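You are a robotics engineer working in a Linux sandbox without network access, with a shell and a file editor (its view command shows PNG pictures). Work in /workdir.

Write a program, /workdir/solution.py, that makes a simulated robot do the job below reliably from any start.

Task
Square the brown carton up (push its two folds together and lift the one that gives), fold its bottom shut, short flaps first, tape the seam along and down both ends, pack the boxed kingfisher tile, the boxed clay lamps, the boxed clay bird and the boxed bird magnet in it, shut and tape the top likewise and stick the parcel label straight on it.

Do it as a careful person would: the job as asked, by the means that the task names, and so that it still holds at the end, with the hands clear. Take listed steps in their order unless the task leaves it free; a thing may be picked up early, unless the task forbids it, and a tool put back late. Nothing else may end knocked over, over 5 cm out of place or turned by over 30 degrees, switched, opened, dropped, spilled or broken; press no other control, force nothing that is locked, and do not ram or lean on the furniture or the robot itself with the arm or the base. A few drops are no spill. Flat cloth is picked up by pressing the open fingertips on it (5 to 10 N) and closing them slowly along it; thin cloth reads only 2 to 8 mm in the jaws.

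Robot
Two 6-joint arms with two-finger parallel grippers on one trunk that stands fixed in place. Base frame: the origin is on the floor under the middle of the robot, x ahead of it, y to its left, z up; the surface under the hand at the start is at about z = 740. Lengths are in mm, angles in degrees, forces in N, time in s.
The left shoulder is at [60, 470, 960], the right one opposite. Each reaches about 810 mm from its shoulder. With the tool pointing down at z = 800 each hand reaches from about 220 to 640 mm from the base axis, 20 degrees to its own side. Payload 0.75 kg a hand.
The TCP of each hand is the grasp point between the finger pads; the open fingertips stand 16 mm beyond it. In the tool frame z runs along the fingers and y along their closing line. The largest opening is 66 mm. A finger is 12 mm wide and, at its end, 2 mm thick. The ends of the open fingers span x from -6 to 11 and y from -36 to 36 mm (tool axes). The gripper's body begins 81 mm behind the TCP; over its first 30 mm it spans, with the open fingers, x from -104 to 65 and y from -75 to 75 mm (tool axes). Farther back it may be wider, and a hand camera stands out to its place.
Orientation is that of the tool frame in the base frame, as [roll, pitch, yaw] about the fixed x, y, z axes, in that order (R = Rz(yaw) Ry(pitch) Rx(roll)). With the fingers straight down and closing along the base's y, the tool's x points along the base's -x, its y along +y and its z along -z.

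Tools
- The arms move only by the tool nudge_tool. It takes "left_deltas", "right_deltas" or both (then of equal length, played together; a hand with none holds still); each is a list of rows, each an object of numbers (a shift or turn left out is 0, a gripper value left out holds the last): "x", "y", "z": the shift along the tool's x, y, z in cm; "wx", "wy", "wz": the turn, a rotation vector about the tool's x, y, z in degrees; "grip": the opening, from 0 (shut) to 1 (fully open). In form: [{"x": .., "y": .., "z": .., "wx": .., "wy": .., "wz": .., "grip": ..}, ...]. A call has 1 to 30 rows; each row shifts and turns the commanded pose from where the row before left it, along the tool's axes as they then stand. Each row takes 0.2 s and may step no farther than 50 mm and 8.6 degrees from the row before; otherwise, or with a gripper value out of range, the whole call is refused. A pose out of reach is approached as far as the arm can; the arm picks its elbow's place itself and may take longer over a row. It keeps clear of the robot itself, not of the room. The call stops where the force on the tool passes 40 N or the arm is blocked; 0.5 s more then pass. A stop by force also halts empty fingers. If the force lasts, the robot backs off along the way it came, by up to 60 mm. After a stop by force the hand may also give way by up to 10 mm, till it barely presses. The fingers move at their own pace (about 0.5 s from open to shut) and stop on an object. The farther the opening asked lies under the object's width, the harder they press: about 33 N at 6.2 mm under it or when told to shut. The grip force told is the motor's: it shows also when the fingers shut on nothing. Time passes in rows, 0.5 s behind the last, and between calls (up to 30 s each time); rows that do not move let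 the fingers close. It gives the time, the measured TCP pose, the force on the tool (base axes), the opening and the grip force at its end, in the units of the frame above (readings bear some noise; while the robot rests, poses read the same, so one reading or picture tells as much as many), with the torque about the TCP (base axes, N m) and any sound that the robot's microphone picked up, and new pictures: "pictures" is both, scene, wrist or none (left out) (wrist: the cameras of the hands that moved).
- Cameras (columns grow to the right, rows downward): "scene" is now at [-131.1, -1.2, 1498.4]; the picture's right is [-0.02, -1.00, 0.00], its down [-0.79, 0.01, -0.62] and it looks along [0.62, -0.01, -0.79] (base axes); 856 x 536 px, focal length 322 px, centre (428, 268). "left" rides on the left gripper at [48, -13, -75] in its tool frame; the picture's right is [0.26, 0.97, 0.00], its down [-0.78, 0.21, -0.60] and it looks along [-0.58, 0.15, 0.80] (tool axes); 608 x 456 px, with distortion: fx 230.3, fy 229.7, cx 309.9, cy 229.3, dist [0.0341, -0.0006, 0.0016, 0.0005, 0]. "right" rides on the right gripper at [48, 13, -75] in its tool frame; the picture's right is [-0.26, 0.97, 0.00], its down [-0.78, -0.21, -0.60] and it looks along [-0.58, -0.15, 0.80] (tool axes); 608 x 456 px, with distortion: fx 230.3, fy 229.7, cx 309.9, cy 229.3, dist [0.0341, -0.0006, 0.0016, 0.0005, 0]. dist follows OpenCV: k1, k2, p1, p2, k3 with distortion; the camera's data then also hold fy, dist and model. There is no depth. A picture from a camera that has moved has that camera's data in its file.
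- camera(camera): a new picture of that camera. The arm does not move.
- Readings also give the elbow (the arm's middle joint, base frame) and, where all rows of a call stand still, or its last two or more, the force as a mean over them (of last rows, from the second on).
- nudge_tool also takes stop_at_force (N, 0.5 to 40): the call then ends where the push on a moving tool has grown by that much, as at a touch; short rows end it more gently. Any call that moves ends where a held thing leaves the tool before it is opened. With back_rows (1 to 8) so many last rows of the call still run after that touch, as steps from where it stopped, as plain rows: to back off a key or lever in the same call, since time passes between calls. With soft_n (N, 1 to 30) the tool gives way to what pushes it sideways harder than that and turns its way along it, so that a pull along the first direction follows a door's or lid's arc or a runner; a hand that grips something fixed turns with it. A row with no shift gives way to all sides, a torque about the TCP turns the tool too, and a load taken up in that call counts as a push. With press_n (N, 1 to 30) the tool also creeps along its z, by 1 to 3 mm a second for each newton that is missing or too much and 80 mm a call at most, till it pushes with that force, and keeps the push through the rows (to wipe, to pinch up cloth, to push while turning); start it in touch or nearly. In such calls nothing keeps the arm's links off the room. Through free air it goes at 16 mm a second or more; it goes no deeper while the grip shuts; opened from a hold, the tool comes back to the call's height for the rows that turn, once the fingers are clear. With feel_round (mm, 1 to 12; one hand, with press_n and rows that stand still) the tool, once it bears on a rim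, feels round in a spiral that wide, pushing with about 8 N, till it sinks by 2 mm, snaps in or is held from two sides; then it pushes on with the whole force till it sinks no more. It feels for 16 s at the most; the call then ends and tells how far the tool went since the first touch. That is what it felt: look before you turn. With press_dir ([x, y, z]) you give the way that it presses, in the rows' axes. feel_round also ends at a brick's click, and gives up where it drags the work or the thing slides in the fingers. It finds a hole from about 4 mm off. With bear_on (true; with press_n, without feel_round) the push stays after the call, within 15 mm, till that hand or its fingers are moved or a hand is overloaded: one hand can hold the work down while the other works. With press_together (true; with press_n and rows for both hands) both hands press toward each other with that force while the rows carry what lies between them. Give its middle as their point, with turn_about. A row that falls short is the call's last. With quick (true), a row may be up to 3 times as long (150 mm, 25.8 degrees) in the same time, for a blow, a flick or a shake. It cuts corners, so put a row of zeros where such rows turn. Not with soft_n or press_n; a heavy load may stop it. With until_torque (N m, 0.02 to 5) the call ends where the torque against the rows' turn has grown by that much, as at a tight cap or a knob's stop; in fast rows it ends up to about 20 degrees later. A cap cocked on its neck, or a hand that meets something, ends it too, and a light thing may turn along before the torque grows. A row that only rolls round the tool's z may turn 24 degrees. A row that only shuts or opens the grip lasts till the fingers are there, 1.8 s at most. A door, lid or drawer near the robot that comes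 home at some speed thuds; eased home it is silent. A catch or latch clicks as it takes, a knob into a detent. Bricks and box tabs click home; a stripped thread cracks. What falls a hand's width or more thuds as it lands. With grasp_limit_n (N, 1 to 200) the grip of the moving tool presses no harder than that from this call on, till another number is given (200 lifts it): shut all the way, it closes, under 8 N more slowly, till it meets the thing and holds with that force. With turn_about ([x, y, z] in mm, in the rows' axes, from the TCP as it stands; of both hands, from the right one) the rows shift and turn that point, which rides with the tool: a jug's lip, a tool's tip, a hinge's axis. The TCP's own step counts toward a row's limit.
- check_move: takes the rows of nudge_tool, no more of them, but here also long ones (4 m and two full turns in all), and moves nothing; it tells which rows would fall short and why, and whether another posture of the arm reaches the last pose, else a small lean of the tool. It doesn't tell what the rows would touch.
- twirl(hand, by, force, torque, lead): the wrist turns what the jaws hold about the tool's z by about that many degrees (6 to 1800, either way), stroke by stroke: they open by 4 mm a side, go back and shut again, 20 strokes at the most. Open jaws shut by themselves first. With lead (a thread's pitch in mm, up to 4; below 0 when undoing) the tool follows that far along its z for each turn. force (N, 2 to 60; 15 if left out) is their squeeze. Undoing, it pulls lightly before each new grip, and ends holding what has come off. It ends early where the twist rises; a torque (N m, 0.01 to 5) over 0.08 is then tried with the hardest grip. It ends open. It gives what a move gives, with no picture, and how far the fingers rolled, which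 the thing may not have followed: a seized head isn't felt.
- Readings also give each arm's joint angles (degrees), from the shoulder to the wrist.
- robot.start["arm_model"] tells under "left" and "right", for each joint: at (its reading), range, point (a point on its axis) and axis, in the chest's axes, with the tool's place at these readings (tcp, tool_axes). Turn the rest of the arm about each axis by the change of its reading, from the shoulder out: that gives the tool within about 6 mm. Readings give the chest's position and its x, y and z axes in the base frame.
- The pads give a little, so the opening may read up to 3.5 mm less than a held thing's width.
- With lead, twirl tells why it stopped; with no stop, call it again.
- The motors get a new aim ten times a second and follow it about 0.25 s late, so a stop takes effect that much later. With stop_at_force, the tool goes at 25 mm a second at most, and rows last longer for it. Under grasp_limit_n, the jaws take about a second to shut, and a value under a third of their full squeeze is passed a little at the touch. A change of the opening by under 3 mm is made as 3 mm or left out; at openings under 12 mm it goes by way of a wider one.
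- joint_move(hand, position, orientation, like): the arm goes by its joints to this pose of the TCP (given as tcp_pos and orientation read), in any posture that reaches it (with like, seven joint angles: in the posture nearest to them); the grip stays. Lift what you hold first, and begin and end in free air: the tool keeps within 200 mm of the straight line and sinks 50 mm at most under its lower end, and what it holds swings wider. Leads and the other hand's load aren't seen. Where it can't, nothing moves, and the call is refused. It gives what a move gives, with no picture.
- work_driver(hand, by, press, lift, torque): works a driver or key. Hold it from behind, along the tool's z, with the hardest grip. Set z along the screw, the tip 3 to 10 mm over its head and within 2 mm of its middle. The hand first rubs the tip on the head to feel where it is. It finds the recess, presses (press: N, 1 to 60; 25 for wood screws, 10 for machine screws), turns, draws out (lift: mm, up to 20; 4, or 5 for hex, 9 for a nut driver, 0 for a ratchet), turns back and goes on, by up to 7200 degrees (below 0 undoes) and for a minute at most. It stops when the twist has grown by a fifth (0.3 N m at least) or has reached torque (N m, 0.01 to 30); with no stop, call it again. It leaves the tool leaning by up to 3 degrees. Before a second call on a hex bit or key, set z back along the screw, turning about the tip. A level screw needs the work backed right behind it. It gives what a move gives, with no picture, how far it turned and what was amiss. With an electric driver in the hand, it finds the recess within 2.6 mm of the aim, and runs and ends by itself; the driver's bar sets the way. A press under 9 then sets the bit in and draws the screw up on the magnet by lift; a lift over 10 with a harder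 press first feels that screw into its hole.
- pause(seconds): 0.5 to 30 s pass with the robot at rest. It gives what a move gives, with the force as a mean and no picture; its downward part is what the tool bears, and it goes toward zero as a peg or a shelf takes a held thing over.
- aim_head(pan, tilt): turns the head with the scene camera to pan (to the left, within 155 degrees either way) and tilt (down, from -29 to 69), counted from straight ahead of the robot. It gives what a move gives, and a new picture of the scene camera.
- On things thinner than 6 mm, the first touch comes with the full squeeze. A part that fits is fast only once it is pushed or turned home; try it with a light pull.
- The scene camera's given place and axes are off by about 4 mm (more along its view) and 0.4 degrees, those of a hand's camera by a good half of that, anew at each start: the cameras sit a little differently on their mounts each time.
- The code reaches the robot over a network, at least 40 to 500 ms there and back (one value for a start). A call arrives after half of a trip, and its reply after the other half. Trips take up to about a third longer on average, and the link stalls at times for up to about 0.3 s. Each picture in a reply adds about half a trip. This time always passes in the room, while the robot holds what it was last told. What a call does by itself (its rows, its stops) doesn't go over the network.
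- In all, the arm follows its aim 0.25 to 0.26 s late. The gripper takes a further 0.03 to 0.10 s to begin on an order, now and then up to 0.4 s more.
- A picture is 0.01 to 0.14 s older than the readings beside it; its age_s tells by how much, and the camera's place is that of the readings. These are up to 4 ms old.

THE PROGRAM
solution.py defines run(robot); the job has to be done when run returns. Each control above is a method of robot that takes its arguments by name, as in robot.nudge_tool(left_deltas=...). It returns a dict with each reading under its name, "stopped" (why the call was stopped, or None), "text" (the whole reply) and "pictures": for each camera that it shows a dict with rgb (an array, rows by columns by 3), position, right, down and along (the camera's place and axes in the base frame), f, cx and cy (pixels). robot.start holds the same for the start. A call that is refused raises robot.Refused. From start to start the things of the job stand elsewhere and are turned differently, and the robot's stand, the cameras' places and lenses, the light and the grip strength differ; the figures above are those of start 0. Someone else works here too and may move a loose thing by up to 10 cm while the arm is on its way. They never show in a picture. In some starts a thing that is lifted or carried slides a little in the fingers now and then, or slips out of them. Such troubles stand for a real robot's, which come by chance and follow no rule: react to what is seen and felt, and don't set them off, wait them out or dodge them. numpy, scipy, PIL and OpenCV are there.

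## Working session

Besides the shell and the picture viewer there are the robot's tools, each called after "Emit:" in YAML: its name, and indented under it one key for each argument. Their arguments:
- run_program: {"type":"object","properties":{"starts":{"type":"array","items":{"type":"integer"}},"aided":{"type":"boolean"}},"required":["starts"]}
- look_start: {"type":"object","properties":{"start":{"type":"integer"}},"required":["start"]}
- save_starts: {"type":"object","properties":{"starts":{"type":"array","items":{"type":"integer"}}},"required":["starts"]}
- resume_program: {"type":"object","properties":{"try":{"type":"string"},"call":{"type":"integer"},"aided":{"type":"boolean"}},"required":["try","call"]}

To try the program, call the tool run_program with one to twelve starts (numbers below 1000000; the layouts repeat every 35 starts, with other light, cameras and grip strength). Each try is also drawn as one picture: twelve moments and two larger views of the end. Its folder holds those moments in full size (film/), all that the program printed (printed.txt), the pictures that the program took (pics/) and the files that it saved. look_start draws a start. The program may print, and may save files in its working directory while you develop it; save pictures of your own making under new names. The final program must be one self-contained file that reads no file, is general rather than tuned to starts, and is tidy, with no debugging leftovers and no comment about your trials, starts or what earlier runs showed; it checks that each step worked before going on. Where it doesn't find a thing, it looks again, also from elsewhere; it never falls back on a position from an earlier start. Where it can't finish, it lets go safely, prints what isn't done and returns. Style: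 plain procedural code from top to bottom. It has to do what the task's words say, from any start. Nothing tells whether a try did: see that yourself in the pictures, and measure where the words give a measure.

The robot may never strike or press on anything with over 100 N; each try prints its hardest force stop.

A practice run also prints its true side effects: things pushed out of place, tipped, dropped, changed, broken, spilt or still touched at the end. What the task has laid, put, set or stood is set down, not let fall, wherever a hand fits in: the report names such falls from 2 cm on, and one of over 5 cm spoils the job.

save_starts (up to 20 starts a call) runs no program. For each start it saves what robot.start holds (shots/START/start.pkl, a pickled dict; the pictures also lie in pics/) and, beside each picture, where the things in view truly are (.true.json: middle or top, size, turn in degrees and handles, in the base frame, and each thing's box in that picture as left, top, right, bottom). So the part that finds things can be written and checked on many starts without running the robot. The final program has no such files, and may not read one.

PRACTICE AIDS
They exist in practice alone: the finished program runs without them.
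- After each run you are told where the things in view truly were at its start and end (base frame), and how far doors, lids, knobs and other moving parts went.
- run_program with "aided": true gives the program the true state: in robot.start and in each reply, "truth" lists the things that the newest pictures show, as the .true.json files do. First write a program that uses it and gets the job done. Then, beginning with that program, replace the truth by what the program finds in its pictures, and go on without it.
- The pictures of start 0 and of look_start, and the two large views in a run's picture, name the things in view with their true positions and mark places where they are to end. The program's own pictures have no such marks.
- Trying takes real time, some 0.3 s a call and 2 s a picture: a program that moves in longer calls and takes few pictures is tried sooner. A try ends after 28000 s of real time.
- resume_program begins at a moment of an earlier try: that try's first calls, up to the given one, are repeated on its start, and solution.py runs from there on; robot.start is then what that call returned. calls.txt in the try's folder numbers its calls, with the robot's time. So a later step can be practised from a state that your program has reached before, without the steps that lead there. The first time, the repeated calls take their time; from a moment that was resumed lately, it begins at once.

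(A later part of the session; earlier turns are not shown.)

```bash
cd /workdir && sed -n 1,420p src/e_steps.py
```

```text
# ---------------------------------------------------------------- closing in

def close_in(hover, find, within=6):
    """Hover at a thing and look again from there, till it lies where it was last seen. Gives what hovering gave."""
    for _ in range(5):
        result, postures = hover(), [ARM[hand].q for hand in HANDS]
        if find() < within:
            return result if all(ARM[hand].q is q for hand, q in zip(HANDS, postures)) else hover()
    raise Failed("a thing would not keep still")


def begin_both(options, route, enough, own=None):
    """Choose a route about the carton for each hand, and go with shut fingers to where they begin."""
    def hover():
        chosen = {hand: roomiest(hand, options, lambda option: route(hand, option), enough, clear_of=loose_points()) for hand in HANDS}
        travel(*[chosen[hand][1] for hand in HANDS], grip={"left": 0, "right": 0})
        return chosen

    for hand in HANDS:
        ARM[hand].push_at = own(hand) if own else TIP
    routes = {hand: route(hand, option) for hand, (_, _, option) in close_in(hover, find_carton, 10).items()}
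    both(routes, 0, rest=0)
    return routes


# ---------------------------------------------------------------- squaring up

CORNER, EDGE = np.array([6, 0, 16.0]), np.array([0, -33, 16.0])  # of the shut left fingertips, of the open right one


def fold_stop(out, up, tilt=20, across=-35):
    """The left hand's pose with its shut fingertips beside the left fold."""
    c, e, n = sleeve()
    return at(c - e * (105 + out) + n * across + Z * up, tool(e * sin(tilt) - Z * cos(tilt), x=e), CORNER)


def fold_lifter(out, up, angle=2):
    """The right hand's pose with one fingertip at the right fold, which first rises from the elbow: the shoulder bears the push."""
    c, e, n = sleeve()
    point = c + e * (105 + out + 150 * cos(angle)) - n * 35 + Z * (up + 150 * (sin(angle) - sin(2)))
    tilt, sway = np.interp(angle, [10, 80], [18, 45]), np.interp(angle, [2, 10, 25], [-2, 3, 0])
    return at(point, turn(unit(cross(Z, point - SHOULDER["right"])) * sway) @ tool(-e * sin(tilt) - Z * cos(tilt), x=-n), EDGE)


def dragged(hand, angle, shift=0):
    """The flat carton as it lies when a hand has dragged its end round by an angle, and so far to the left."""
    c, e, _ = sleeve()
    return carton_state(c + (e - rot_z(-angle) @ e) * (75 - 108 * MIRROR[hand]) - e * shift, NOW.box.az - angle, "sleeve", 2)


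def drag_needed(hand, spare):
    """How far the flat carton has to turn and shift for the right hand to clear the gun and its board, or the left one the robot."""
    box, states = NOW.box, [dragged(hand, angle) for angle in range(25)]
    roll = np.array([NOW.gun.middle + rot_z(NOW.gun.az) @ [39 + 55 * cos(a), 7.5 + 55 * sin(a), 28] for a in range(0, 360, 10)])
    for angle, NOW.box in enumerate(states):
        if NOW.box.az < -106 or spare < (fold_stop(0, 0)[0][0] - 392 if hand == "left" else hand_clearance(fold_lifter(7, 0), 66, roll)):
            break
    (c, e, n), NOW.box = sleeve(), box
    return angle, max(0, 13 + spare - off_board(c + e * 255 - n * 35)) * (hand == "right")


def drag_flat(hand):
    """Turn and shift the flat carton by dragging one end along under the fingertips."""
    drag, (c, e, n), side = drag_needed(hand, 10), sleeve(), MIRROR[hand]
    ARM[hand].push_at = TIP
    log("drag", "%s%d,%.0f" % (hand[0], *drag))  # DEV

    def on_carton(up, angle=0, shift=0):
        along = rot_z(-angle) @ e * side
        point = c + e * (75 - 108 * side - shift) + along * 258 - n * 35 + Z * (up + 10 + side)
        return at(point, leaning(along, 18, 45 + 45 * side))

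    travel(**{hand: roomiest(hand, (130, 100), lambda high: [on_carton(high), on_carton(0)], 5)[1]}, grip={hand: 0})
    go(**{hand: on_carton(65)})
    if find_flat() < 10:
        go(**{hand: on_carton(13)})
        go(**{hand: on_carton(0)}, speed=30, push={hand: -Z * 7})
        go(**{hand: on_carton(0, *drag)}, speed=35, push={hand: unit(on_carton(0, *drag)[0] - on_carton(0)[0]) * 4 - Z * 7}, rest=3)
        go(**{hand: on_carton(20, *drag)}, push={hand: 0 * Z}, speed=60, rest=0)
        go(**{hand: on_carton(110, *drag)})
        NOW.box = dragged(hand, *drag)
        find_flat()


def hover_at_folds():
    """Bring the hands over the folds. Gives the left one's tilt and place along its fold, chosen clear of the goods."""
    for hand in HANDS * 2:
        if any(drag_needed(hand, 3)):
            drag_flat(hand)
    things, options = loose_points(), [(tilt, across) for across in (-35, -10, 15, 40) for tilt in (20, 11)]
    choice = max(options, key=lambda option: min(hand_clearance(fold_stop(6, 4, *option), 0, things), 5))
    high, low = (fold_stop(8, 150, *choice), fold_lifter(8, 150)), (fold_stop(-10, 60, *choice), fold_lifter(6, 75))
    travel(*[roomiest(hand, [0], lambda _: [a, b])[1] for hand, a, b in zip(HANDS, high, low)], grip={"left": 0, "right": 66})
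    go(*low)
    return choice


def open_carton():
    """Push the two folds together, lift the right one till the walls stand, and pin the carton down by that fold."""
    def stop(out, up=0, angle=0):
        return fold_stop(out, floor + up, np.interp(angle, [45, 70], [tilt, 28]), across)

    def span():
        return np.linalg.norm((where("right", EDGE) - where("left", CORNER)) @ np.column_stack([e, Z]))

    def raise_wall(angle, push, **options):
        go(stop(0.5, 0, angle), fold_lifter(0.5, asked, angle), speed=np.interp(angle, [2, 25], [20, 50]),
           push={"left": e * push - min(push, 5) * Z, "right": -(e * cos(angle) + Z * sin(angle)) * push}, **options)

    tilt, across = close_in(hover_at_folds, find_flat)
    ARM["left"].push_at, ARM["right"].push_at = CORNER, EDGE
    (_, e, _), floor = sleeve(), 12 * sin(tilt)

    # Feel for the table with both hands.
    go([stop(-10, 17), stop(6, 15)], fold_lifter(7, 18), speed=80, rest=0)
    go(stop(6, -6), fold_lifter(6, -5), speed=25, rest=3)
    felt, table = where("left", CORNER)[2] - TABLE, where("right", EDGE)[2] - TABLE - 0.8
    log("table %.1f %.1f" % (felt - floor, table), tilt, across, force("left")[2], force("right")[2])  # DEV
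    if max(felt - floor, table) > 6.5:
        raise Failed("the fingertips did not get down beside the folds")
    NOW.edge_height = asked = NOW.edge_height or table + FOLD_EDGE
    floor = felt
    go(stop(6), fold_lifter(8, asked + 4), speed=30, rest=0)
    go(left=stop(-2), speed=20, push={"left": -2 * Z})
    NOW.box.middle = NOW.box.middle + e * max(0, (where("left", CORNER) - NOW.box.middle) @ e + 107)

    # The right fingertip has to meet the fold's edge: lower it lifts the whole carton, higher it slips over.
    for _ in range(7):
        go(stop(1), fold_lifter(6, asked + 4), push={"left": -2 * Z, "right": 0 * Z}, speed=30, rest=1)
        for push in (3, 8):
            raise_wall(2, push)
            height, slipped = where("right", EDGE)[2] - TABLE, span() < 356
            if slipped:
                NOW.edge_height = min(max(height - 4, table + 5), NOW.edge_height)
            wrong = 3 if slipped else height - NOW.edge_height
            if not -2.5 < wrong < 2:
                break
        log("edge off %.1f s%.1f" % (wrong, span()))  # DEV
        if -1.8 < wrong < 1:
            break
        asked -= 0.7 * np.clip(wrong, -3, 3)
    for push in (16, 19, 22, 24, 26):
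        if span() < 353:
            NOW.edge_height -= 1
            raise Failed("a fingertip slipped over its fold")
        raise_wall(2, push)
        if (force("right") - force("left")) @ e > 54 or force("right") @ e > 31:
            break

    flat = span()
    for angle, share in ((5, 1), (8, 0.9), (11, 0.8), (16, 0.7), (25, 0.55)):
        raise_wall(angle, push * share)
    log("span %.1f -> %.1f push %d" % (flat, span(), push))  # DEV
    if not 2.2 < flat - span() < 16:
        for angle in (16, 8, 2):
            raise_wall(angle, 6)
        NOW.edge_height += 1.3 if flat - span() < 8 else -0.7
        raise Failed("the fold did not give")
    for angle, push in ((35, 8), (50, 5), (65, 4), (77, 5), (85, 11)):
        raise_wall(angle, push)
    go(stop(14, 14, 90), fold_lifter(0.5, asked, 89), push={"left": 0 * Z, "right": -e * 1.5 - Z * 11}, speed=30)
    go(left=[stop(30, 46, 90), stop(60, 156, 90)], speed=100)
    NOW.box.shear = 90


def flap_grip():
    """Where the left bottom flap of the lying carton is pinched."""
    c, e, n = sleeve()
    return c - e * 105 + 75 * (e * cos(NOW.box.shear) + Z * sin(NOW.box.shear)) - n * 100.5 + Z * 3.5


def find_pinched(point):
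    """Find the lying carton whose flap is pinched at a point, which holds its walls square."""
    _, e, n = sleeve()
    NOW.box.middle, NOW.box.shear = np.r_[(point + e * 105 + n * 100.5)[:2], TABLE], 90
    find_sleeve()


def pin_sleeve(point):
    """Press the right fingertip down on the upper right edge of the carton that is pinched at a point."""
    ARM["right"].push_at = EDGE
    find_pinched(point)
    poses = [fold_lifter(-4, FOLD_EDGE + up, NOW.box.shear) for up in (100, 55, 0)]
    travel(right=roomiest("right", [0], lambda _: poses)[1], grip={"right": 66})
    go(right=poses[1])
    go(right=poses[2], speed=35, push={"right": -Z * 11})


def stand_carton(pinned):
    """Pinch the left bottom flap, overbend the creases while the right hand pins the carton, and stand it bottom up."""
    ARM["left"].push_at = np.zeros(3)
    goal = np.r_[work_place(), 963.5]

    def pinching(e, pitch):
        n = cross(Z, e)
        return tool(n * cos(pitch) - Z * sin(pitch), x=-Z * cos(pitch) - n * sin(pitch))

    def flip(hand, pitch, point):
        """From the pinch up and round to the work place; the right jaws let their flap turn."""
        e, middle, poses = sleeve()[1], point + sleeve()[1] * LONG, []
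        for share in np.linspace(0, 1, 10):
            side = rot_z(wrap(-90 - NOW.box.az) * share) @ e
            place = middle + (goal - middle) * share + Z * (40 - 25 * share + 45 * sin(180 * share))
            turned = min(share / 0.88, 1) * min(90, 127 - pitch) if hand == "left" else np.interp(share, [0, 0.88, 1], [0, 24, 38])
            poses.append((place + side * LONG * MIRROR[hand], pinching(side, pitch + turned)))
        return poses

    def route(hand, pitch, point):
        e = sleeve()[1]
        place, rotation = point + e * LONG * (1 + MIRROR[hand]), pinching(e, pitch)
        back = place - sleeve()[2] * 54
        return [(back + e * 30 * MIRROR[hand] + Z * 90, rotation), (back + Z * 52, rotation), (place, rotation)] + flip(hand, pitch, point)

    find_sleeve()
    left, first, pitch = roomiest("left", (35, 40, 45, 30), lambda pitch: route("left", pitch, flap_grip()), 12)
    travel(left=first, grip={"left": 66})
    for tries_left in (2, 1, 0):
        close_in(lambda: go(left=route("left", pitch, flap_grip())[1], grip={"left": 66}), find_sleeve, 12)
        point, e = flap_grip(), sleeve()[1]
        go(left=route("left", pitch, point)[2], speed=60)
        settle("left", own=np.zeros(3), within=2)
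        jaws(20, left=0)
        if 0.3 < opening("left") < 9:
            break
        jaws(left=66)
        if not tries_left:
            raise Failed("the left hand missed the flap")
    if not pinned:
        pin_sleeve(point)
    arc = [(point + 210 * (Z * sin(a) + e * (1 - cos(a))), pinching(e, pitch)) for a in np.linspace(0, 48, 7)]
    go(arc[1:], aim("right"), speed=100, push={"right": -4 * Z})
    call("pause", seconds=8)
    go(arc[-2::-1], shifted("right", Z * 30 + e * 25), speed=100, push={"right": 0 * Z})
    point = point + e * max(8, (point + e * 2 * LONG)[1] - 80)
    go(left=(point, pinching(e, pitch)), speed=60)
    ARM["right"].push_at = np.zeros(3)
    find_pinched(point)
    right, first, _ = roomiest("right", (35, 42, 50, 58), lambda pitch: route("right", pitch, point), 12)
    travel(right=first, grip={"right": 66})
    go(right=right[1])
    go(right=right[2], speed=60)
    jaws(5, right=0)
    go(flip("left", pitch, point), right[3:], speed=120, spin=30)
    go(*[[shifted(hand, -Z * 12), shifted(hand, X * 16 - Z * 14)] for hand in HANDS], speed=40)
    jaws(left=30, right=30)
    go(*[(aim(hand)[0] + Z * 58 - X * 20, turn(-Y * 10) @ aim(hand)[1]) for hand in HANDS])
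    NOW.box = carton_state(work_place() + [40, 0], -88, "bottom up", 86)
    find_stood()


# ---------------------------------------------------------------- the flaps

def lead_in(angle, up=42):
    """Places (out, up) from a flap's hinge for a fingertip that gets under the splayed flap and raises it."""
    if angle > -8:
        return [(25, up)]
    return [(FLAP * sin(-angle) + 22, FLAP * cos(angle) - 16)] + [(FLAP * sin(-a) + 7, FLAP * cos(a) - 16) for a in np.linspace(angle, -10, 3)]


def fold_short_flaps(farthest, seconds):
    """Fold both short flaps deep into the carton and hold them, so that they stay down."""
    def route(hand, sway):
        (top, e, m), lead = lid(), lead_in(min(NOW.box.flaps[:2]))
        out = e * MIRROR[hand]

        def pose(x, z, angle=0):
            rotation = turn(e * (sway + np.interp(angle, [90, 150], [0, 9 - sway]))) @ leaning(out, np.interp(angle, [95, 150], [25, 1]), 90 * MIRROR[hand])
            return at(top + out * (LONG + x) + Z * (z - 5.75) + m * 8, rotation)

        arc = np.r_[np.linspace(0, farthest, 11), np.linspace(farthest, 60, 6)[1:]]
        return ([pose(lead[0][0], 110)] + [pose(*place) for place in lead]
                + [pose(4 * cos(a) - 42 * sin(a), 42 * cos(a) + 2 * sin(a), a) for a in arc] + [pose(-10, 110)])

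    routes = begin_both((0, 8, -8), route, 10)
    both(routes, 1, speed=120)
    both(routes, 2, -6, speed=70)
    call("pause", seconds=seconds)
    both(routes, -6, 99, speed=90)
    NOW.box.flaps[:2], NOW.box.shear = 86, np.clip(NOW.box.shear, 87.5, 92.5)
    find_flaps(0, 1)


def fold_long_flaps(seconds):
    """Fold both long flaps over the short ones and hold them; they spring back about half way.

    The hands push against each other. If one flap is already down, its hand first pins the carton by it.
    """
    def route(hand, option):
        (top, e, m), lead = lid(), lead_in(min(NOW.box.flaps[2:]), 67)
        side, out = e * MIRROR[hand], -m * MIRROR[hand]
        arc = [(a, np.interp(a, [0, 16, 60], [67, 66, 48])) for a in np.r_[np.linspace(0, 94, 7), 70, 50, 30]]
        places = [(lead[0][0], 105)] + lead + [(5 * cos(a) - r * sin(a), r * cos(a) + 5 * sin(a)) for a, r in arc] + [(0, 105)]
        return [at(top - e * 20 - side * 3 + out * (WIDE + x) + Z * (z - 1.75), leaning(rot_z(option[0]) @ side, option[1])) for x, z in places]

    routes = begin_both([(0, 43), (10, 43), (-10, 43), (0, 50), (20, 45), (-20, 45)], route, 15)
    both(routes, 1, speed=120)
    if max(NOW.box.flaps[2:]) > 30:
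        for hand in HANDS[::1 if NOW.box.flaps[2] > NOW.box.flaps[3] else -1]:
            go(**{hand: routes[hand][2:-4]}, speed=60)
            go(**{hand: routes[hand][-5]}, push={hand: -Z * 8})
    else:
        both(routes, 2, -4, speed=60)
    call("pause", seconds=seconds)
    both(routes, -4, push={hand: 0 * Z for hand in HANDS}, speed=60, rest=0)
    both(routes, -3, 99, speed=80)
    NOW.box.flaps[2:], NOW.box.shear = 48, 90
    find_flaps(2, 3)


def within_reach(step, *arguments):
    """Do a step where the carton stands or, if the hands can't, at the work place."""
    try:
        step(*arguments)
    except OutOfReach:
        shift_carton(work_place(), -90, 0.5)
        step(*arguments)


def fold_flaps():
    """Short flaps first, again if they rise too far for the long ones to pass; then the long ones."""
    for farthest, seconds in ((152, 12), (156, 20), (160, 28)):
        if min(NOW.box.flaps[:2]) < 82 and max(NOW.box.flaps[2:]) < 25:
            within_reach(fold_short_flaps, farthest, seconds)
    if min(NOW.box.flaps[:2]) < 75:
        raise Failed("the short flaps would not stay folded")
    for seconds in (10, 20, 28):
        if min(NOW.box.flaps[2:]) < 40:
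            within_reach(fold_long_flaps, seconds)
    if min(NOW.box.flaps[2:]) < 35:
        raise Failed("the long flaps would not stay folded")


def splay_flaps():
    """Bend the four top flaps outward, out of the gripper's way."""
    def route(hand, sway):
        (top, e, m), poses = lid(), []
        side = e * MIRROR[hand]
        out, half, farthest = (side, LONG, 80) if short else (-m * MIRROR[hand], WIDE, 105)
        for a in np.r_[-18, np.linspace(0, farthest, 7)]:
            tilt = np.interp(a, [0, farthest], [5, 15] if short else [28, 15])
            rotation = leaning(rot_z(sway) @ side, tilt, 90 * MIRROR[hand] * short - sway)
            poses.append(at(top - e * 30 * (not short) + out * (half + 55 * sin(a) - 5 * cos(a)) + Z * (55 * cos(a) + 3 * sin(a) - 1.75 - 4 * short), rotation))
        return [(poses[0][0] + Z * 55, poses[0][1])] + poses + [(poses[-1][0] + Z * 105 + side * 20, poses[-1][1])]

    for short, pair in ((True, [0, 1]), (False, [2, 3])) * 2:
        if max(NOW.box.flaps[pair]) > -25:
            routes = begin_both((0, 20, -20, 40, -40), route, 10)
            both(routes, 1, speed=100)
            both(routes, 2, -1, speed=70)
            call("pause", seconds=2)
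            both(routes, -1, speed=90)
            NOW.box.flaps[pair] = -35 if short else -42
            find_flaps(*pair)


# ---------------------------------------------------------------- moving the carton

def clasping(hand, point, e, sway, tilt, out):
    """The pose that lays the back of the shut fingers against a wall that lies so far out from a point in the carton."""
    side = e * MIRROR[hand]
    return at(point + side * out, turn(e * sway) @ leaning(side, tilt, 90 * MIRROR[hand]), finger_back(hand))


def finger_back(hand):
    return TIP + Y * 2 * MIRROR[hand]


def squeeze(az, newtons):
    return {hand: rot_z(az) @ X * -MIRROR[hand] * newtons for hand in HANDS}


def carry_clasped(stations, options, landed, newtons, half=LONG):
    """Clasp two walls and carry the carton through what stations() lists: (point, azimuth from wall to wall, roll about that line).

    Then the carton is as `landed` says. If it follows a fingertip that has dug into the card, that one is prised out.
    """
    def pose(hand, option, station, out=0, up=0):
        return clasping(hand, station[0] + Z * up, rot_z(station[1]) @ X, option[0] + station[2], option[1], half + out)

    def route(hand, option):
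        way = stations()
        places = [(way[0], 45, 60), (way[0], 14)] + [(station,) for station in way] + [(way[-1], 20), (way[-1], 45, 60)]
        return [pose(hand, option, *place) for place in places]

    def prising(hand):
        ways = [[routes[hand][-3]] + [pose(hand, (sway, 12), last, out) for out in (5, 22)] for sway in range(-45, 46, 15)]
        ways.sort(key=lambda way: np.linalg.norm(way[0][1] - way[1][1]))
        return next((way for way in ways if room(hand, way)[0] > 6), routes[hand][-3:])

    routes, push = begin_both(options, route, 18, finger_back), 3
    first, *_, last = stations()
    both(routes, 1)
    for _ in range(2):  # hands that stop short of their aims press the harder
        both(routes, 2, speed=25, push=squeeze(first[1], push))
        push = np.clip(newtons + 0.55 * (miss("left") - miss("right")) @ rot_z(first[1]) @ X, -4, 14)
    both(routes, 3, -2, speed=70, spin=22, push=squeeze(last[1], push), rest=3)
    both(routes, -2, speed=60, push=squeeze(0, 0))
    vars(NOW.box).update(landed)
    find_carton(movable=())
    log("clasp push %.1f drift %.1f" % (push, (NOW.box.middle - last[0]) @ rot_z(last[1]) @ X))  # DEV
    if abs((NOW.box.middle - last[0]) @ rot_z(last[1]) @ X) > 10:
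        ways = {hand: prising(hand) for hand in HANDS}
        both(ways, 0, speed=40, push=squeeze(last[1], push - 1.5))
        both(ways, 1, speed=40)
        both(ways, 2, speed=40, push=squeeze(0, 0))
        vars(NOW.box).update(landed)
    both(routes, -1)


def shove_carton(place):
    """Bring the carton nearer to a place with one hand: by the inside of a wall if it is open, else from behind."""
    (top, e, m), faces, things, is_open = lid(), dotted(carton_faces(NOW.box), 10), loose_points(), max(NOW.box.flaps) < 20
    way, half = max(((e, LONG), (-e, LONG), (m, WIDE), (-m, WIDE)), key=lambda side: side[0][:2] @ (place - top[:2]))
    gap, start = way[:2] @ (place - top[:2]), top + way * (half - 32 if is_open else -half - 32)
    best = (3, None, None, None)
    for depth, az, tilt, roll in itertools.product((28, 10, -8) if is_open else (32,), range(0, 360, 30), (10, 25, 40), (0, 90, -90)):
        poses = [at(start + way * ahead + Z * (up - depth), leaning(rot_z(az) @ X, tilt, roll))
                 for ahead, up in ((0, 130), (0, 65), (0, 0), (gap + 22, 0), (gap, 0), (gap, 130))]
```

```bash
cd /workdir && sed -n 420,917p src/e_steps.py
```

```text
                 for ahead, up in ((0, 130), (0, 65), (0, 0), (gap + 22, 0), (gap, 0), (gap, 130))]
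        for hand in HANDS:
            if best[0] < 15 and ARM[hand].holds is None and min(hand_clearance(pose, 0, faces) for pose in poses[:3]) > 6:
                best = max(best, (*room(hand, poses, things), hand, poses), key=lambda plan: plan[0])
    _, first, hand, poses = best
    if hand is None:
        raise OutOfReach("the carton is out of reach")
    ARM[hand].push_at = TIP
    travel(**{h: first if h == hand else lookout(h, top) for h in HANDS}, grip={hand: 0})
    go(**{hand: poses[1:]}, speed=60)
    NOW.box.middle = NOW.box.middle + way * gap


def carry_level(place, az, tilts, half=LONG):
    """Carry the standing carton to a place and a heading by its end walls, or by its long ones."""
    box, quarter = NOW.box, 90 * (half == WIDE)

    def stations():
        start, height, lift = box.middle[:2], lid()[0][2] - 42, 20 * (box.stance == "bottom up")
        between = [(start + (place - start) * share, box.az + (az - box.az) * share) for share in np.linspace(0, 1, 5)]
        way = [(start, box.az, 0)] + [(beside_board(point, heading, 10), heading, lift) for point, heading in between] + [(place, az, 0)]
        return [(np.r_[point, height + up], heading + quarter, 0) for point, heading, up in way]

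    options = [(sway, tilt) for tilt in tilts for sway in (0, 15, -15, 30, -30, 45, -45)]
    carry_clasped(stations, options, {"middle": np.r_[place, TABLE], "az": az}, 7.5 if NOW.packed else 4.7, half)


def shift_carton(place, az, slack=1):
    """Bring the standing carton to a place and a heading, unless it is about there. Splayed flaps leave no room to clasp it."""
    box = NOW.box
    splayed = min(box.flaps[:2]) < -20
    for _ in range(5):
        gap = np.linalg.norm(box.middle[:2] - place)
        if gap < 25 and splayed or gap < 20 * slack and abs(box.az - az) < 7 * slack:
            return
        try:
            carry_level(place, az, () if splayed else (21, 27, 35) if min(box.flaps[:2]) > 60 else (42, 48, 37))
            slack *= 1.5
        except OutOfReach:
            shove_carton(place if splayed else work_place())
        find_carton([hand for hand in HANDS if ARM[hand].holds is None])
    raise Failed("the carton could not be moved")


def turn_round():
    """Turn the shut carton till its other end is to the right."""
    place = np.array([tape_place()[0][0], work_place()[1]])
    shift_carton(place, -135)
    carry_level(place, -225, (21, 27, 35), WIDE)
    NOW.box.az += 180
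    find_carton()


def roll_carton(stance):
    """Roll the carton a quarter turn away from the robot: most of it in the air, the rest over its edge."""
    box, first = NOW.box, stance == "on its side"
    before, after = (118.75, 78.5) if first else (78.5, 60.0)  # the hands' height over the table
    goal = np.r_[roll_place()[0] if first else work_place()[0], roll_place()[1], TABLE]

    def stations():
        start = box.middle - lid()[2] * 7.75 * (not first)
        way = [(start + Z * before, box.az, 35), (start + Z * (before + 15), box.az, 35)]
        for roll, gap in ((18, 8), (35, 8), (52, 8), (70, 1), (80, 0), (90, -4)):
            share, landed = min(roll / 52, 1), max(roll, 70)
            place = start + (goal - X * (before - before * sin(landed) + after * cos(landed)) - start) * share
            way.append((place + Z * (before * cos(roll) + after * sin(roll) + gap), box.az + (-90 - box.az) * share, 35 - min(roll, 75)))
        return way

    options = [(sway, tilt) for tilt in ((28, 35, 42, 48) if first else (42, 48, 36, 54)) for sway in (0, -8, 8, -15, 15)]
    carry_clasped(stations, options, vars(carton_state(goal[:2] + [7.75 * first, 0], -90, stance)), 8.5)
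    find_carton()


# ---------------------------------------------------------------- the tape gun

def grip_gun(axes, middle):
    """Note how the gun lies in the right hand."""
    NOW.held = SimpleNamespace(axes=axes, middle=middle)
    ARM["right"].load_at, ARM["right"].push_at = middle + axes @ GUN_WEIGHT_AT, middle + axes @ GUN_ROLLER


def gun_pitch():
    """The angle by which the gun's head has sunk from the tool's x toward its z."""
    return azimuth(NOW.held.axes[[0, 2], 0])


def pivot_gun_to(pitch):
    """Note that the gun has turned between the pads."""
    change = rot_y(gun_pitch() - pitch)
    grip_gun(change @ NOW.held.axes, change @ NOW.held.middle)


def gun_at(point, axes, own):
    return at(point, axes @ NOW.held.axes.T, NOW.held.middle + NOW.held.axes @ own)


def gun_over_board(up):
    return gun_at(NOW.gun.middle + Z * up - X * min(up, 50) * 0.2, rot_z(NOW.gun.az), np.zeros(3))


def gun_way_round():
    """Poses that lead the gun from over its place to where it hangs beside the carton."""
    level = rot_y(-49) @ np.diag([1, -1, -1.0])
    return [(np.array(place, float), rot_z(az) @ rot_y(dip) @ level.T)
            for place, az, dip in ((np.r_[NOW.gun.middle[:2] - [38, 17], 1000], -10, 40), ([400, -250, 1060], -80, 50), ([440, -230, 1090], -148, 75))]


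def hanging(rise):
    """The right arm's joint angles with the gun hanging and the fingers rising by an angle."""
    return posture("right", (np.array([490, -220, 1110.0]), tool(rot_z(30) @ X * cos(rise) + Z * sin(rise), x=-Z)))


def take_gun():
    """Take the gun by its handle, and let it swing in a light grip till it stands square to the fingers."""
    arm, axes = ARM["right"], rot_y(-47) @ np.diag([1, -1, -1.0])
    grip_gun(axes, -axes @ GUN_GRIP)
    arm.push_at = np.zeros(3)

    def hover():
        high = [q for q in inverse("right", gun_over_board(120)) if q[4] > 0]
        if not high:
            raise Failed("the gun is out of reach")
        if np.linalg.norm(aim("right")[0] - gun_over_board(55)[0]) > 25:
            travel(right=high[0], grip={"right": 42})
        go(right=gun_over_board(55))

    close_in(hover, find_gun)
    go(right=[gun_over_board(35), gun_over_board(0)], speed=45)
    settle("right", own=np.zeros(3), within=1.5)
    jaws(right=0)
    if not 17 < opening("right") < 28:
        raise Failed("the right hand missed the gun")
    arm.holds, arm.load, NOW.gun_place = "gun", GUN_WEIGHT, NOW.gun_place or pose_of(NOW.gun)
    go(right=shifted("right", Z * 70), speed=50)
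    pivot_gun_to(49)
    go(right=[shifted("right", Z * 70)] + gun_way_round())
    rise = 12
    swing(right=hanging(rise))
    for _ in range(4):
        jaws(8, right=0)
        call("pause", seconds=2)
        jaws(right=0)
        pivot_gun_to(22 - rise if rise == 12 else 3)
        find_held_gun()
        if gun_pitch() < 6:
            break
        rise = min(rise + gun_pitch() - 2, 45)
        swing(right=hanging(rise))


def return_gun():
    """Let the gun swing back to how it was taken, and lay it where it lay."""
    note(NOW.gun, NOW.gun_place)
    if gun_pitch() < 40:
        swing(right=hanging(0))
        jaws(8, right=0)
        swing(right=hanging(-30))
        go(right=forward("right", hanging(-72)), spin=25)
        jaws(right=0)
        pivot_gun_to(49)
        go(right=gun_way_round()[::-1], rest=0)
    go(right=gun_over_board(120))
    find_held_gun()
    go(right=gun_over_board(25))
    ARM["right"].load = 1.5
    go(right=gun_over_board(-1), speed=40)
    jaws(right=42)
    ARM["right"].holds, ARM["right"].load, NOW.gun_place = None, 0.0, None
    go(right=[gun_over_board(55), gun_over_board(135)])


def hold_flaps():
    """Press both long flaps down with the open left fingers, toward the near end of the seam."""
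    def route(tilt):
        top, e, _ = lid()
        return [at(top - e * 55 + Z * up, leaning(-e, tilt)) for up in (90, 55, 25, 0)]

    def hover():
        _, first, tilt = roomiest("left", (35, 45, 28), route, 10)
        travel(left=first, grip={"left": 66})
        return tilt

    ARM["left"].push_at = TIP
    poses = route(close_in(hover, find_carton, 10))
    go(left=poses[:2])
    go(left=poses[2], speed=40)
    go(left=poses[3], speed=30, push={"left": -Z * 15})
    NOW.box.flaps[:] = 90


def rolling(along, up, lean):
    """The right hand's pose with the roller at a place along the seam and over the top, and the handle leaning ahead."""
    top, e, m = lid()
    return gun_at(top - e * along + Z * up - m, turn(m * -lean) @ np.column_stack([-Z, e, -m]), GUN_ROLLER)


def roll(*places, push=(0, 0), **options):
    """Lead the roller through places with a push (ahead, up). The left hand bears against it."""
    e = lid()[1]
    go(aim("left"), [rolling(*place) for place in places], push={"left": e * push[0] * 0.4 - Z * 16, "right": -e * push[0] + Z * push[1]}, **options)


def roll_on_wall(side, places, pushes=(9, 10, 10, 10)):
    """Press the roller on an end wall and lead it through places (up, lean). Tells how far the gun pried the jaws, by which it sinks."""
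    def lessened(up, lean):
        """A lean at which the arm can still lift the gun, and hand and gun clear what stands round them."""
        p, rotation = pose = rolling(along, up, lean)
        hub, butt = p + (NOW.held.middle + np.array([GUN_HUB, GUN_BUTT]) @ NOW.held.axes.T) @ rotation.T
        spare, q = room("right", [pose], loose_points())
        cramped = min(hub[2] - BOARD - 61, before_card(butt) - 22, spare - 13) < 0
        heavy = q is None or sum(torques("right", q, 0 * Z))[1] > SHOULDER_LOAD[side]
        return lessened(up, lean - side * 2) if abs(lean) > 50 and cramped or abs(lean) > 46 and heavy else (up, lean)

    along, snug = side * (LONG + 13.75), opening("right")
    places = [lessened(*place) for place in places]
    log("leans", *["%.0f" % lean for _, lean in places])  # DEV
    roll((along + side * 10, *places[0]), speed=100)
    settle("right", own=ARM["right"].push_at)
    roll((along, *places[0]), push=(-side * 6, 0), speed=30, rest=3)
    for push, (up, lean) in zip(pushes, places + places[-1:]):
        roll((along, up + 10 * np.clip(opening("right") - snug, 0, 2.5), lean), push=(-side * push, -side * 1.5), speed=25)
    pried = opening("right") - snug
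    roll((along + side * 3, *places[-1]), speed=25)
    return pried


def lay_tape():
    """Roll the tape up one end, along the seam and down the other end, and cut it."""
    wall, roller = LONG + 13.75, ARM["right"].push_at
    roll((-wall - 50, 60, -15), (-wall - 40, 10, -40), speed=100)
    watch_taping()
    rolled, dabs = ([(-44, -66), (-26, -68), (-8, -70)],), [([(up, -70)], ()) for up in (-24, -5)]
    for stroke in [rolled] + dabs:  # where the tape's pull pries the jaws too far, the drawn tape is dabbed on
        pried = roll_on_wall(-1, *stroke)
        roll((-wall - 3, -4, -30), speed=60, rest=0)
        roll((-wall - 2, 22, -30), speed=35)
        watch_taping()
        if stroke is rolled and pried < 2:
            break
    for along in (-92, -72, -52):
        roll((along - 15, 28, -25), (along, 26, -5), speed=60)
        roll((along, 12, -3), push=(0, -7), speed=40)
        if np.linalg.norm(miss("right", roller)) < 11:
            break
    roll((-10, 12, -3), push=(0, -7), speed=40)
    if np.linalg.norm(miss("right", roller)) > 20:
        raise Failed("the roller did not run along the seam")

    top, e, m = lid()
    aside = leaning(rot_z(35) @ m, 40, -90)
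    go(left=shifted("left", Z * 30), push={"left": 0 * Z}, speed=60)
    ARM["left"].push_at = own = finger_back("left")
    go(left=[at(top + m * 85 - e * 50 + Z * 40, aside, own), at(top + m * 55 + Z * 12, aside, own)], grip={"left": 0})
    go(left=at(top + m * 55, aside, own), push={"left": -Z * 16}, speed=40)
    watch_taping()

    roll((97, 12, -3), push=(0, -7), speed=40)
    roll((97, 20, -3), speed=40)
    roll((wall + 4, 18, 30), speed=60)
    watch_taping()
    high = max(45, PLATFORM[1] + 93 - top[2])
    roll_on_wall(1, [(up, min(78, 10.6 + np.degrees(np.arccos((high - up) / 182.6)))) for up in (-8, -26, -44)])
    roll(*[(wall + 1 + max(0, 24.5 * cos(lean) - 10.5 * sin(lean) - 12), -48, lean) for lean in (45, 36, 28, 20)], speed=25, spin=20)
    NOW.box.taped = True
    roll((wall + 30, -40, 20), (wall + 38, 50, 5), (0, 70, 0), speed=90)
    go(left=shifted("left", Z * 30), push={"left": 0 * Z}, speed=60)
    go(left=shifted("left", Z * 40 + m * 50 + Y * 60))


def tape_seam(place):
    """Tape the folded flaps, put the gun back, turn the carton square at a place, and look the tape over.

    The roller presses best on the end where it begins, so if the other end has stayed bare the carton is turned round.
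    """
    box = NOW.box
    for passes_left in (2, 1, 0):
        if not box.taped:
            shift_carton(*tape_place(), 0.4)
            hold_flaps()
            take_gun()
            lay_tape()
            return_gun()
            find_carton()
        shift_carton(place, -90)
        last_end, seam, first_end = taped_parts()
        if last_end and seam and first_end:
            return
        if seam and not passes_left:
            NOW.flaws.append("tape both ends of a seam")
            return
        box.taped = False
        if first_end and not last_end:
            turn_round()
    raise Failed("the tape does not cover the seam")


# ---------------------------------------------------------------- the goods

def plan_setting(name, grip):
    """How to set a good into the carton with a grip (fingertips and tool axes, in the good's axes); None if out of reach."""
    size, (along, across), (top, e, m) = NOW.goods[name].size, GOODS[name].place, lid()
    walls, floor, options = dotted(carton_faces(NOW.box)), np.r_[(top + e * along + m * across)[:2], TABLE + (7 if along else 3.5)], []
    for flip, roll, pitch in itertools.product((90, -90), (0, 7, 13), (0, 8, -8, 16, -16)):
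        axes = turn(m * -roll * np.sign(along)) @ turn(e * pitch) @ rot_z(NOW.box.az + flip)
        rest = at(floor + Z * (2 + np.abs(axes[2]) @ size / 2) + axes @ grip[0], axes @ grip[1])
        options.append((min(hand_clearance(rest, size[1] + 7, walls), 6) - (roll + abs(pitch)) / 8, rest, flip))
    inward = -unit(e * along + m * across)
    for _, rest, flip in sorted(options, key=lambda item: -item[0])[:12]:
        poses = [(rest[0] + Z * up + inward * off, rest[1]) for up, off in ((170, 28), (55, 12), (0, 0))]
        spare, first = room("left", poses)
        if spare > 6:
            return SimpleNamespace(poses=poses, first=first, middle=floor + Z * size[2] / 2, az=NOW.box.az + flip)
    return None


def toward_left_shoulder(point):
    return (SHOULDER["left"] - point) * [1, 1, 0]


def taking(good, grip):
    """The poses over a good and at it."""
    point, way = good.middle + rot_z(good.az) @ grip[0], toward_left_shoulder(good.middle)
    back = unit(way) * np.interp(np.linalg.norm(way), [520, 580], [0, 30])
    return [at(point + over, rot_z(good.az) @ grip[1]) for over in (Z * 140 + back, Z * 50, 0)]


def draw_nearer(good):
    """Drag a good that lies too far off toward the left shoulder, under the fingertips."""
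    way, ARM["left"].push_at = unit(toward_left_shoulder(good.middle)), TIP
    poses = [at(good.middle + way * back + Z * (good.size[2] / 2 + up), leaning(way, 45, 90)) for back, up in ((25, 120), (0, 20), (0, 0), (70, 0), (70, 120))]
    travel(left=roomiest("left", [0], lambda _: poses)[1], grip={"left": 0})
    go(left=poses[1])
    go(left=poses[2], speed=30, push={"left": -Z * 5})
    go(left=poses[3], speed=40, push={"left": way * 2 - Z * 5})
    go(left=poses[4], push={"left": 0 * Z})
    good.middle = good.middle + way * 70


def plan_taking(name):
    """The grip for a good, the opening to take it with and the joint angles to begin at; None if it is out of reach."""
    good, (_, width, height), options = NOW.goods[name], NOW.goods[name].size, []
    others, carton = loose_points(name), dotted(carton_faces(NOW.box), 10)
    for flip, tilt, shift, depth, spare in itertools.product((0, 180), (0, 14, -14, 28, -28), (0, 10, -10), (min(height - 9, 20), 12), (20, 10)):
        grip = np.array([shift, 0, height / 2 - depth]), rot_z(flip) @ rot_y(tilt) @ np.diag([-1, 1, -1.0])
        pose, wide = taking(good, grip)[2], min(66, width + spare)
        if margin(posture("left", pose)) > 6:
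            clear = min([hand_clearance(pose, wide, others), 4] + [hand_clearance((pose[0] + Z * up, pose[1]), wide, carton) - 4 for up in (0, 40, 80)])
            merit = clear * 2 - abs(tilt) / 4 - abs(shift) / 6 + depth / 3 + (wide - width) / 3
            options.append((merit, grip, wide, clear))
    for _, grip, wide, clear in sorted(options, key=lambda item: -item[0]):
        spare, first = room("left", taking(good, grip))
        if spare > 5 and plan_setting(name, grip):
            log("take", name, "clear %.0f" % clear)  # DEV
            return grip, wide, first
    return None


def take_good(name):
    """Lift a good, and note the grip on it."""
    def hover():
        plan = plan_taking(name)
        while plan is None and np.linalg.norm(toward_left_shoulder(good.middle)) > 560:
            draw_nearer(good)
            plan = plan_taking(name)
        if plan is None:
            raise OutOfReach("the " + name + " is out of reach")
        (grip, wide, first), ARM["left"].push_at = plan, np.zeros(3)
        travel(first, lookout("right", lid()[0]), grip={"left": wide, "right": 66})
        go(left=taking(good, grip)[1])
        ARM["left"].taken = first, taking(good, grip)[2]
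        return grip

    good = NOW.goods[name]
    good.grip = close_in(hover, lambda: find_good(name))
    poses = taking(good, good.grip)
    go(left=(poses[2][0] + Z * (good.size[2] / 2 - good.grip[0][2] + 8), poses[2][1]), speed=80)
    settle("left")
    go(left=poses[2], speed=30)
    if miss("left")[2] > 5:
        raise Failed("a finger landed on the " + name)
    settle("left")
    jaws(12, left=0)
    if not holds_good(name):
        raise Failed("the left hand missed the " + name)
    ARM["left"].holds = name
    go(left=poses[1::-1], speed=110)


def set_good(name):
    """See how a good lies in the fingers, and set it down in the carton."""
    def hover():
        plan = plan_setting(name, good.grip)
        if plan is None:
            raise OutOfReach("the " + name + " cannot be set into the carton")
        travel(plan.first, lookout("right", lid()[0]))
        return plan

    good = NOW.goods[name]
    close_in(hover, lambda: max(find_carton(movable=["right"]), find_held_good(name)), 12)
    plan = hover()
    go(left=plan.poses[1], speed=100)
    settle("left")
    go(left=plan.poses[2], speed=40)
    jaws(left=good.size[1] + 7)
    ARM["left"].holds, good.middle, good.az = None, plan.middle, plan.az
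    go(left=plan.poses[1::-1], speed=100)
    find_packed(name)


def pack(name):
    """Bring a good into the carton from wherever it is."""
    if ARM["left"].holds is None and not in_carton(NOW.goods[name].middle):
        within_reach(take_good, name)
    if ARM["left"].holds:
        within_reach(set_good, name)
    if not in_carton(NOW.goods[name].middle):
        raise Failed("the " + name + " is not in the carton")
    NOW.packed[name] = NOW.goods.pop(name)


# ---------------------------------------------------------------- the label

def take_label():
    """Pinch the end that the feeder holds out and draw the label off."""
    def pose(option, back, up):
        along = rot_z(NOW.label.az) @ X
        return at(NOW.label.middle - along * (38 + back) + Z * up, tool(along * cos(option[0]) - Z * sin(option[0]), y=option[1] * Z))

    def route(option):
        return [pose(option, *place) for place in ((45, 35), (45, 0), (0, 0), (95, 32))]

    def hover():
        poses, first, NOW.pinch = roomiest("right", [(pitch, side) for pitch in (30, 38, 45, 52, 60, 24) for side in (-1, 1)], route, 14)
        travel(right=first, grip={"right": 8 + 38 * sin(NOW.pinch[0])})
        go(right=poses[1])
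        ARM["right"].taken = first, poses[2]

    ARM["right"].push_at = TIP
    close_in(hover, find_label)
    poses = route(NOW.pinch)
    go(right=poses[1])
    settle("right")
    go(right=poses[2], speed=40)
    settle("right")
    jaws(20, right=0)
    ARM["right"].holds = "label"
    go(right=poses[3], speed=45)
    swing(right=np.clip(nearest("right", pose(NOW.pinch, 100, 170), ARM["right"].q), JOINT_LOW + 5, JOINT_HIGH - 5))


def stick_label():
    """Lay the label lengthwise on the near half of the top, far end first, and press it on."""
    def place():
        top, e, m = lid()
        return top - m * 32, e

    def laying(pitch, twist=0, aside=0):
        middle, e = place()
        e = rot_z(twist) @ e
        middle, rotation = middle - cross(Z, e) * aside, tool(-e * cos(pitch) - Z * sin(pitch), y=NOW.pinch[1] * Z)
        arc = [(pitch + 12, 45)] + [(a, 0) for a in np.linspace(pitch + 12, 0, 4)]
        poses = [at(middle - e * (57 - 99 * cos(a)) + Z * (max(99 * sin(a) + 3, 3 + 14 * sin(pitch)) + up), rotation) for a, up in arc]
        return poses + [at(middle + e * back + Z * up, rotation) for back, up in ((52, 6), (85, 6), (130, 60))]

    def dab(along, up):
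        middle, e = place()
        return at(middle - e * along + Z * up, leaning(-e, 30))

    def press(along):
        go(left=[dab(along, 14)], push={"left": 0 * Z}, speed=80, rest=0)
        go(left=dab(along, 0), push={"left": -Z * 7}, speed=30, rest=4)

    def release():
        go(left=shifted("left", Z * 14), push={"left": 0 * Z}, speed=60, rest=0)

    def hover():
        _, first, pitch = roomiest("right", (30, 38, 45), laying, 10)
        travel(room("left", [dab(110, 90), dab(43, 0)])[1], first, grip={"left": 46})
        return pitch

    ARM["left"].push_at = TIP
    pitch = close_in(hover, lambda: find_carton(movable=["left"]), 10)
    poses = laying(pitch, *find_held_label())
    go(right=poses[0])
    settle("right")
    go(right=poses[1:5], speed=45)
    press(43)
    release()
    press(12)
    jaws(right=8)
    ARM["right"].holds = None
    go(right=poses[5:7], speed=30)
    go(right=poses[7])
    for along in (-16, -44):
        release()
        press(along)
    release()
    go(left=dab(110, 90))
```

```bash
cd /workdir && cat src/f_run.py && cat src/c_scene.py
```

```text
# ---------------------------------------------------------------- the job

def square_up():
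    if NOW.box.stance == "sleeve":
        pinned = NOW.box.shear < 10
        if pinned:
            open_carton()
        stand_carton(pinned)


def turn_over():
    if NOW.box.stance == "bottom up":
        roll_carton("on its side")
    if NOW.box.stance == "on its side":
        roll_carton("upright")
    if NOW.box.stance != "upright":
        raise Failed("the carton did not turn over")


def open_top():
    if min(NOW.box.flaps[:2]) > -20:
        shift_carton(pack_place(), -90, 0.6)
    within_reach(splay_flaps)


def label_parcel():
    if ARM["right"].holds is None:
        take_label()
    stick_label()


def check_label():
    if not label_is_straight():
        NOW.flaws.append("stick the label on straight")


def recover():
    """After a mishap: see what the hands still hold, draw them clear, put the gun back, and find the things again."""
    left, right, tips = ARM["left"], ARM["right"], {hand: where(hand, TIP) for hand in HANDS}
    good = left.holds if left.holds and not holds_good(left.holds) else None
    gun = right.holds == "gun" and opening("right") < 15
    for hand, lost in zip(HANDS, (good, gun)):
        if lost:
            ARM[hand].holds, ARM[hand].load = None, 0.0
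        if ARM[hand].holds is None and opening(hand) > 1:
            jaws(**{hand: opening(hand) + 20})
    rise(*HANDS)
    if right.holds == "gun":
        return_gun()
    if good:
        find_fallen(good, tips["left"])
    if gun:
        find_fallen_gun(tips["right"])
    if hasattr(NOW, "goods"):
        find_carton_anew([hand for hand in HANDS if ARM[hand].holds is None])


def attempt(step, *arguments):
    """Do a step. If it goes wrong, recover and take it up from what is seen then."""
    for mishaps in range(5):
        try:
            if mishaps:
                recover()
            return step(*arguments)
        except Failed as reason:
            log("MISHAP", reason);trouble()  # DEV
            if mishaps == 4:
                raise


def let_go():
    """Lay what the hands hold back where it was taken."""
    for hand in HANDS:
        try:
            rise(hand)
            if ARM[hand].holds == "gun":
                return_gun()
            elif ARM[hand].holds:
                over, there = ARM[hand].taken
                travel(**{hand: over})
                go(**{hand: there}, speed=50)
                jaws(**{hand: opening(hand) + 10})
                rise(hand)
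        except Failed as reason:
            print("The", hand, "hand could not be cleared:", reason)


JOB = ([("find the things", lambda: find_all(survey())), ("square the carton up", square_up), ("fold the bottom shut", fold_flaps),
        ("tape the bottom", lambda: tape_seam(roll_place())), ("turn the carton over", turn_over), ("open the top", open_top)]
       + [("pack the boxed " + name, pack, name) for name in GOODS]
       + [("fold the top shut", fold_flaps), ("tape the top", lambda: tape_seam(work_place())), ("stick the label on", label_parcel),
          ("look the label over", check_label)])


def run(robot):
    wake(robot)
    NOW.flaws, undone = [], [name for name, *_ in JOB]
    try:
        for name, *step in JOB:
            attempt(*step)
            undone.remove(name)
    except Failed as reason:
        print("Stopped:", reason)
        let_go()
    if NOW.flaws + undone:
        print("Not done:", ", ".join(NOW.flaws + undone))


# ---------------------------------------------------------------- the things

LONG, WIDE, FLAP = 106.75, 76.75, 76.0  # from the carton's middle to its walls' middle planes; a flap's length
STANCES = {"sleeve": (True, 78.5, 0), "bottom up": (False, 126.5, 0),  # lying, height of the middle, angle of the far flaps
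           "on its side": (True, 78.5, 90), "upright": (False, 52.25, 90)}
GUN_GRIP, GUN_ROLLER = np.array([-38, -17, -9.0]), np.array([141.5, -50.5, 0])  # gun axes: x to its head, z up as it lies
GUN_HUB, GUN_BUTT = np.array([39, 7.5, 0]), np.array([-153, -17, 0.0])
GUN_WEIGHT, GUN_WEIGHT_AT = 3.8, np.array([15, -7, 0.0])
SHOULDER_LOAD = {-1: 11.05, 1: 11.6}  # N m that it still lifts: against the tape's pull at the first end, freely at the last
BOARD, BOARD_BESIDE_LABEL = TABLE + 12, 201  # its top; from the middle of the label on the feeder to its left edge
FOLD_EDGE = 8.6  # height of the flat carton's right fold over the table
GOODS = {"kingfisher tile": SimpleNamespace(size=(85, 54, 26), colour="teal", place=(-60, 0)),  # place: along and across the carton
         "clay lamps": SimpleNamespace(size=(96, 50, 30), colour="red", place=(62, 0)),
         "clay bird": SimpleNamespace(size=(62, 42, 36), colour="yellow", place=(0, -35)),
         "bird magnet": SimpleNamespace(size=(58, 46, 22), colour="white", place=(0, 35))}


def carton_state(place, az, stance, shear=90.0):
    """The carton over a place. Its long side e heads to az; flaps: right, left, far, near, 90 when shut."""
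    return SimpleNamespace(middle=np.r_[place[:2], TABLE], az=az, stance=stance, shear=shear, flaps=np.zeros(4), taped=False)


def sleeve():
    """Of the lying carton: the middle of the wall on the table, the way to its right and the way from the robot."""
    e = rot_z(NOW.box.az) @ X
    return NOW.box.middle, e, cross(Z, e)


def lid():
    """Of the standing carton: the middle of its shut top, the way along the seam and the way across."""
    middle, e, m = sleeve()
    return middle + Z * (STANCES[NOW.box.stance][1] + 52.25), e, m


def carton_faces(box):
    """The corners of the four walls, the four near flaps and the four far flaps."""
    lying, height, far = STANCES[box.stance]
    side = 2 * WIDE * np.array([cos(box.shear), sin(box.shear), 0])
    a = -X * LONG - (Y * WIDE if lying else side / 2)
    b = a + 2 * X * LONG
    walls, flaps = [], [[], []]
    for k, (p, q) in enumerate(((b, b + side), (a + side, a), (b + side, a + side), (a, b))):
        along, hinge = unit(q - p), 46.5 if k < 2 else 50.5
        walls.append([p - Z * hinge, q - Z * hinge, q + Z * hinge, p + Z * hinge])
        for found, end, angle in zip(flaps, (Z, -Z), (box.flaps[k], far)):
            base, reach = [p + along * 3 + end * hinge, q - along * 3 + end * hinge], FLAP * (end * cos(angle) + cross(Z, along) * sin(angle))
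            found.append(base + [base[1] + reach, base[0] + reach])
    return np.array(walls + flaps[0] + flaps[1]) @ (rot_z(box.az) @ turn(X * 90 * lying)).T + box.middle + Z * height


def good_state(name, place, az, way=0):
    """A good resting at a place on its bottom, top, side or end, with its sizes as it lies."""
    length, width, height = GOODS[name].size
    size = np.array([(length, width, height), (length, width, height), (length, height, width), (width, height, length)][way], float)
    return SimpleNamespace(middle=place + Z * size[2] / 2, az=az, way=way, size=size, colour=GOODS[name].colour)


def good_faces(good):
    """The corners of a good's top and of its four sides."""
    ring = np.array([[1, 1], [-1, 1], [-1, -1], [1, -1], [1, 1]])
    faces = [[[*p, 1] for p in ring[:4]]] + [[[*p, -1], [*q, -1], [*q, 1], [*p, 1]] for p, q in zip(ring, ring[1:])]
    return np.array(faces) * good.size / 2 @ rot_z(good.az).T + good.middle


def oblong(x0, x1, y0, y1, z):
    return np.array([[x0, y0, z], [x1, y0, z], [x1, y1, z], [x0, y1, z]], float)


def disc(x, y, z, radius):
    return np.array([[x + radius * cos(a), y + radius * sin(a), z] for a in range(0, 360, 18)])


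def dotted(faces, step=7):
    """Points all over four-cornered faces."""
    points = []
    for a, b, _, d in faces:
        u, v = [np.linspace(0, 1, 2 + int(np.linalg.norm(corner - a) / step)) for corner in (b, d)]
        points.append((a + u[:, None, None] * (b - a) + v[:, None] * (d - a)).reshape(-1, 3))
    return np.vstack(points)


def feeder_points():
    return NOW.label.middle + dotted([oblong(-25, 86, -59, 59, 0), oblong(-57, -25, -38, 38, 0)], 12) @ rot_z(NOW.label.az).T


def loose_points(but=None):
    """Points all over the gun, the feeder and the goods on the table."""
    gun = np.vstack([disc(39, 7.5, 28, radius) for radius in (20, 40, 55)] + [disc(143.5, -52.5, 25, 14), dotted([oblong(-151, -22, -27, -7, 15)])])
    return np.vstack([feeder_points()] + [NOW.gun.middle + gun @ rot_z(NOW.gun.az).T] * (ARM["right"].holds != "gun")
                     + [dotted(good_faces(good)) for name, good in NOW.goods.items() if name != but])


def before_card(point):
    """How far a point stays in front of the instruction card, which leans back from behind the carton's first place."""
    return (NOW.origin[0] + 205 - point[0]) * cos(30) + (point[2] - TABLE) * sin(30)


def off_board(point):
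    """How far a point lies to the left of the board that carries the gun and the feeder."""
    return (point - NOW.board[0]) @ NOW.board[1][:, 1]


def beside_board(place, az, gap=14):
    """A place, moved to the left if need be, at which the standing carton keeps a gap to that board."""
    corners = np.r_[place, TABLE] + oblong(-LONG - 2, LONG + 2, -WIDE - 2, WIDE + 2, 0) @ rot_z(az).T
    return np.array(place) + [0, max(0, gap - off_board(corners).min())]


def obstacles():
    """Blocks to keep clear of: the low things on the table, the instruction card, the carton."""
    axes = rot_z(NOW.box.az)
    corners = carton_faces(NOW.box).reshape(-1, 3) @ axes
    low, high = corners.min(0), corners.max(0) + Z * 30 * (ARM["left"].holds is not None)
    return [(np.array([0, 0, TABLE]), np.eye(3), np.array([2000, 2000, 95])),
            (np.r_[NOW.origin + [400, -75], TABLE], np.eye(3), np.array([200, 320, 270])),
            (axes @ (low + high) / 2, axes, (high - low) / 2)]


def work_place():
    """A free place between the boards, where the flat carton lay, that both hands reach well."""
    x, y = NOW.origin
    return beside_board([max(x - 115, 355), np.clip(20, y - 150, y + 8)], -90)


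def roll_place():
    """Where the low hands pass between the things on either side."""
    return np.array([max(NOW.origin[0] - 92, 360), NOW.origin[1] - 8])


def pack_place():
    """As far from the goods as the left hand reaches."""
    return beside_board([work_place()[0], np.clip(0, NOW.origin[1] - 150, NOW.origin[1] - 5)], -90)


def tape_place():
    """The place near the right shoulder, and the heading side on to it, at which the carton clears the board and the hand the feeder."""
    x, y = NOW.origin
    place = np.array([max(np.interp(y, [140, 205], [386, 340]), x - 125), min(-25, y - 15)])
    while True:
        az, middle = azimuth(place - SHOULDER["right"][:2]) - 94, np.r_[place, TABLE]
        e, m, _ = rot_z(az).T
        lowest = at(middle + e * 120 + Z * 60, turn(m * 50) @ tool(m, x=-Z), (GUN_ROLLER - GUN_GRIP) * [1, -1, -1])
        if beside_board(place, az)[1] == place[1] and hand_clearance(lowest, 22, feeder_points()) > 12:
            return place, az
        place[1] += 1
```

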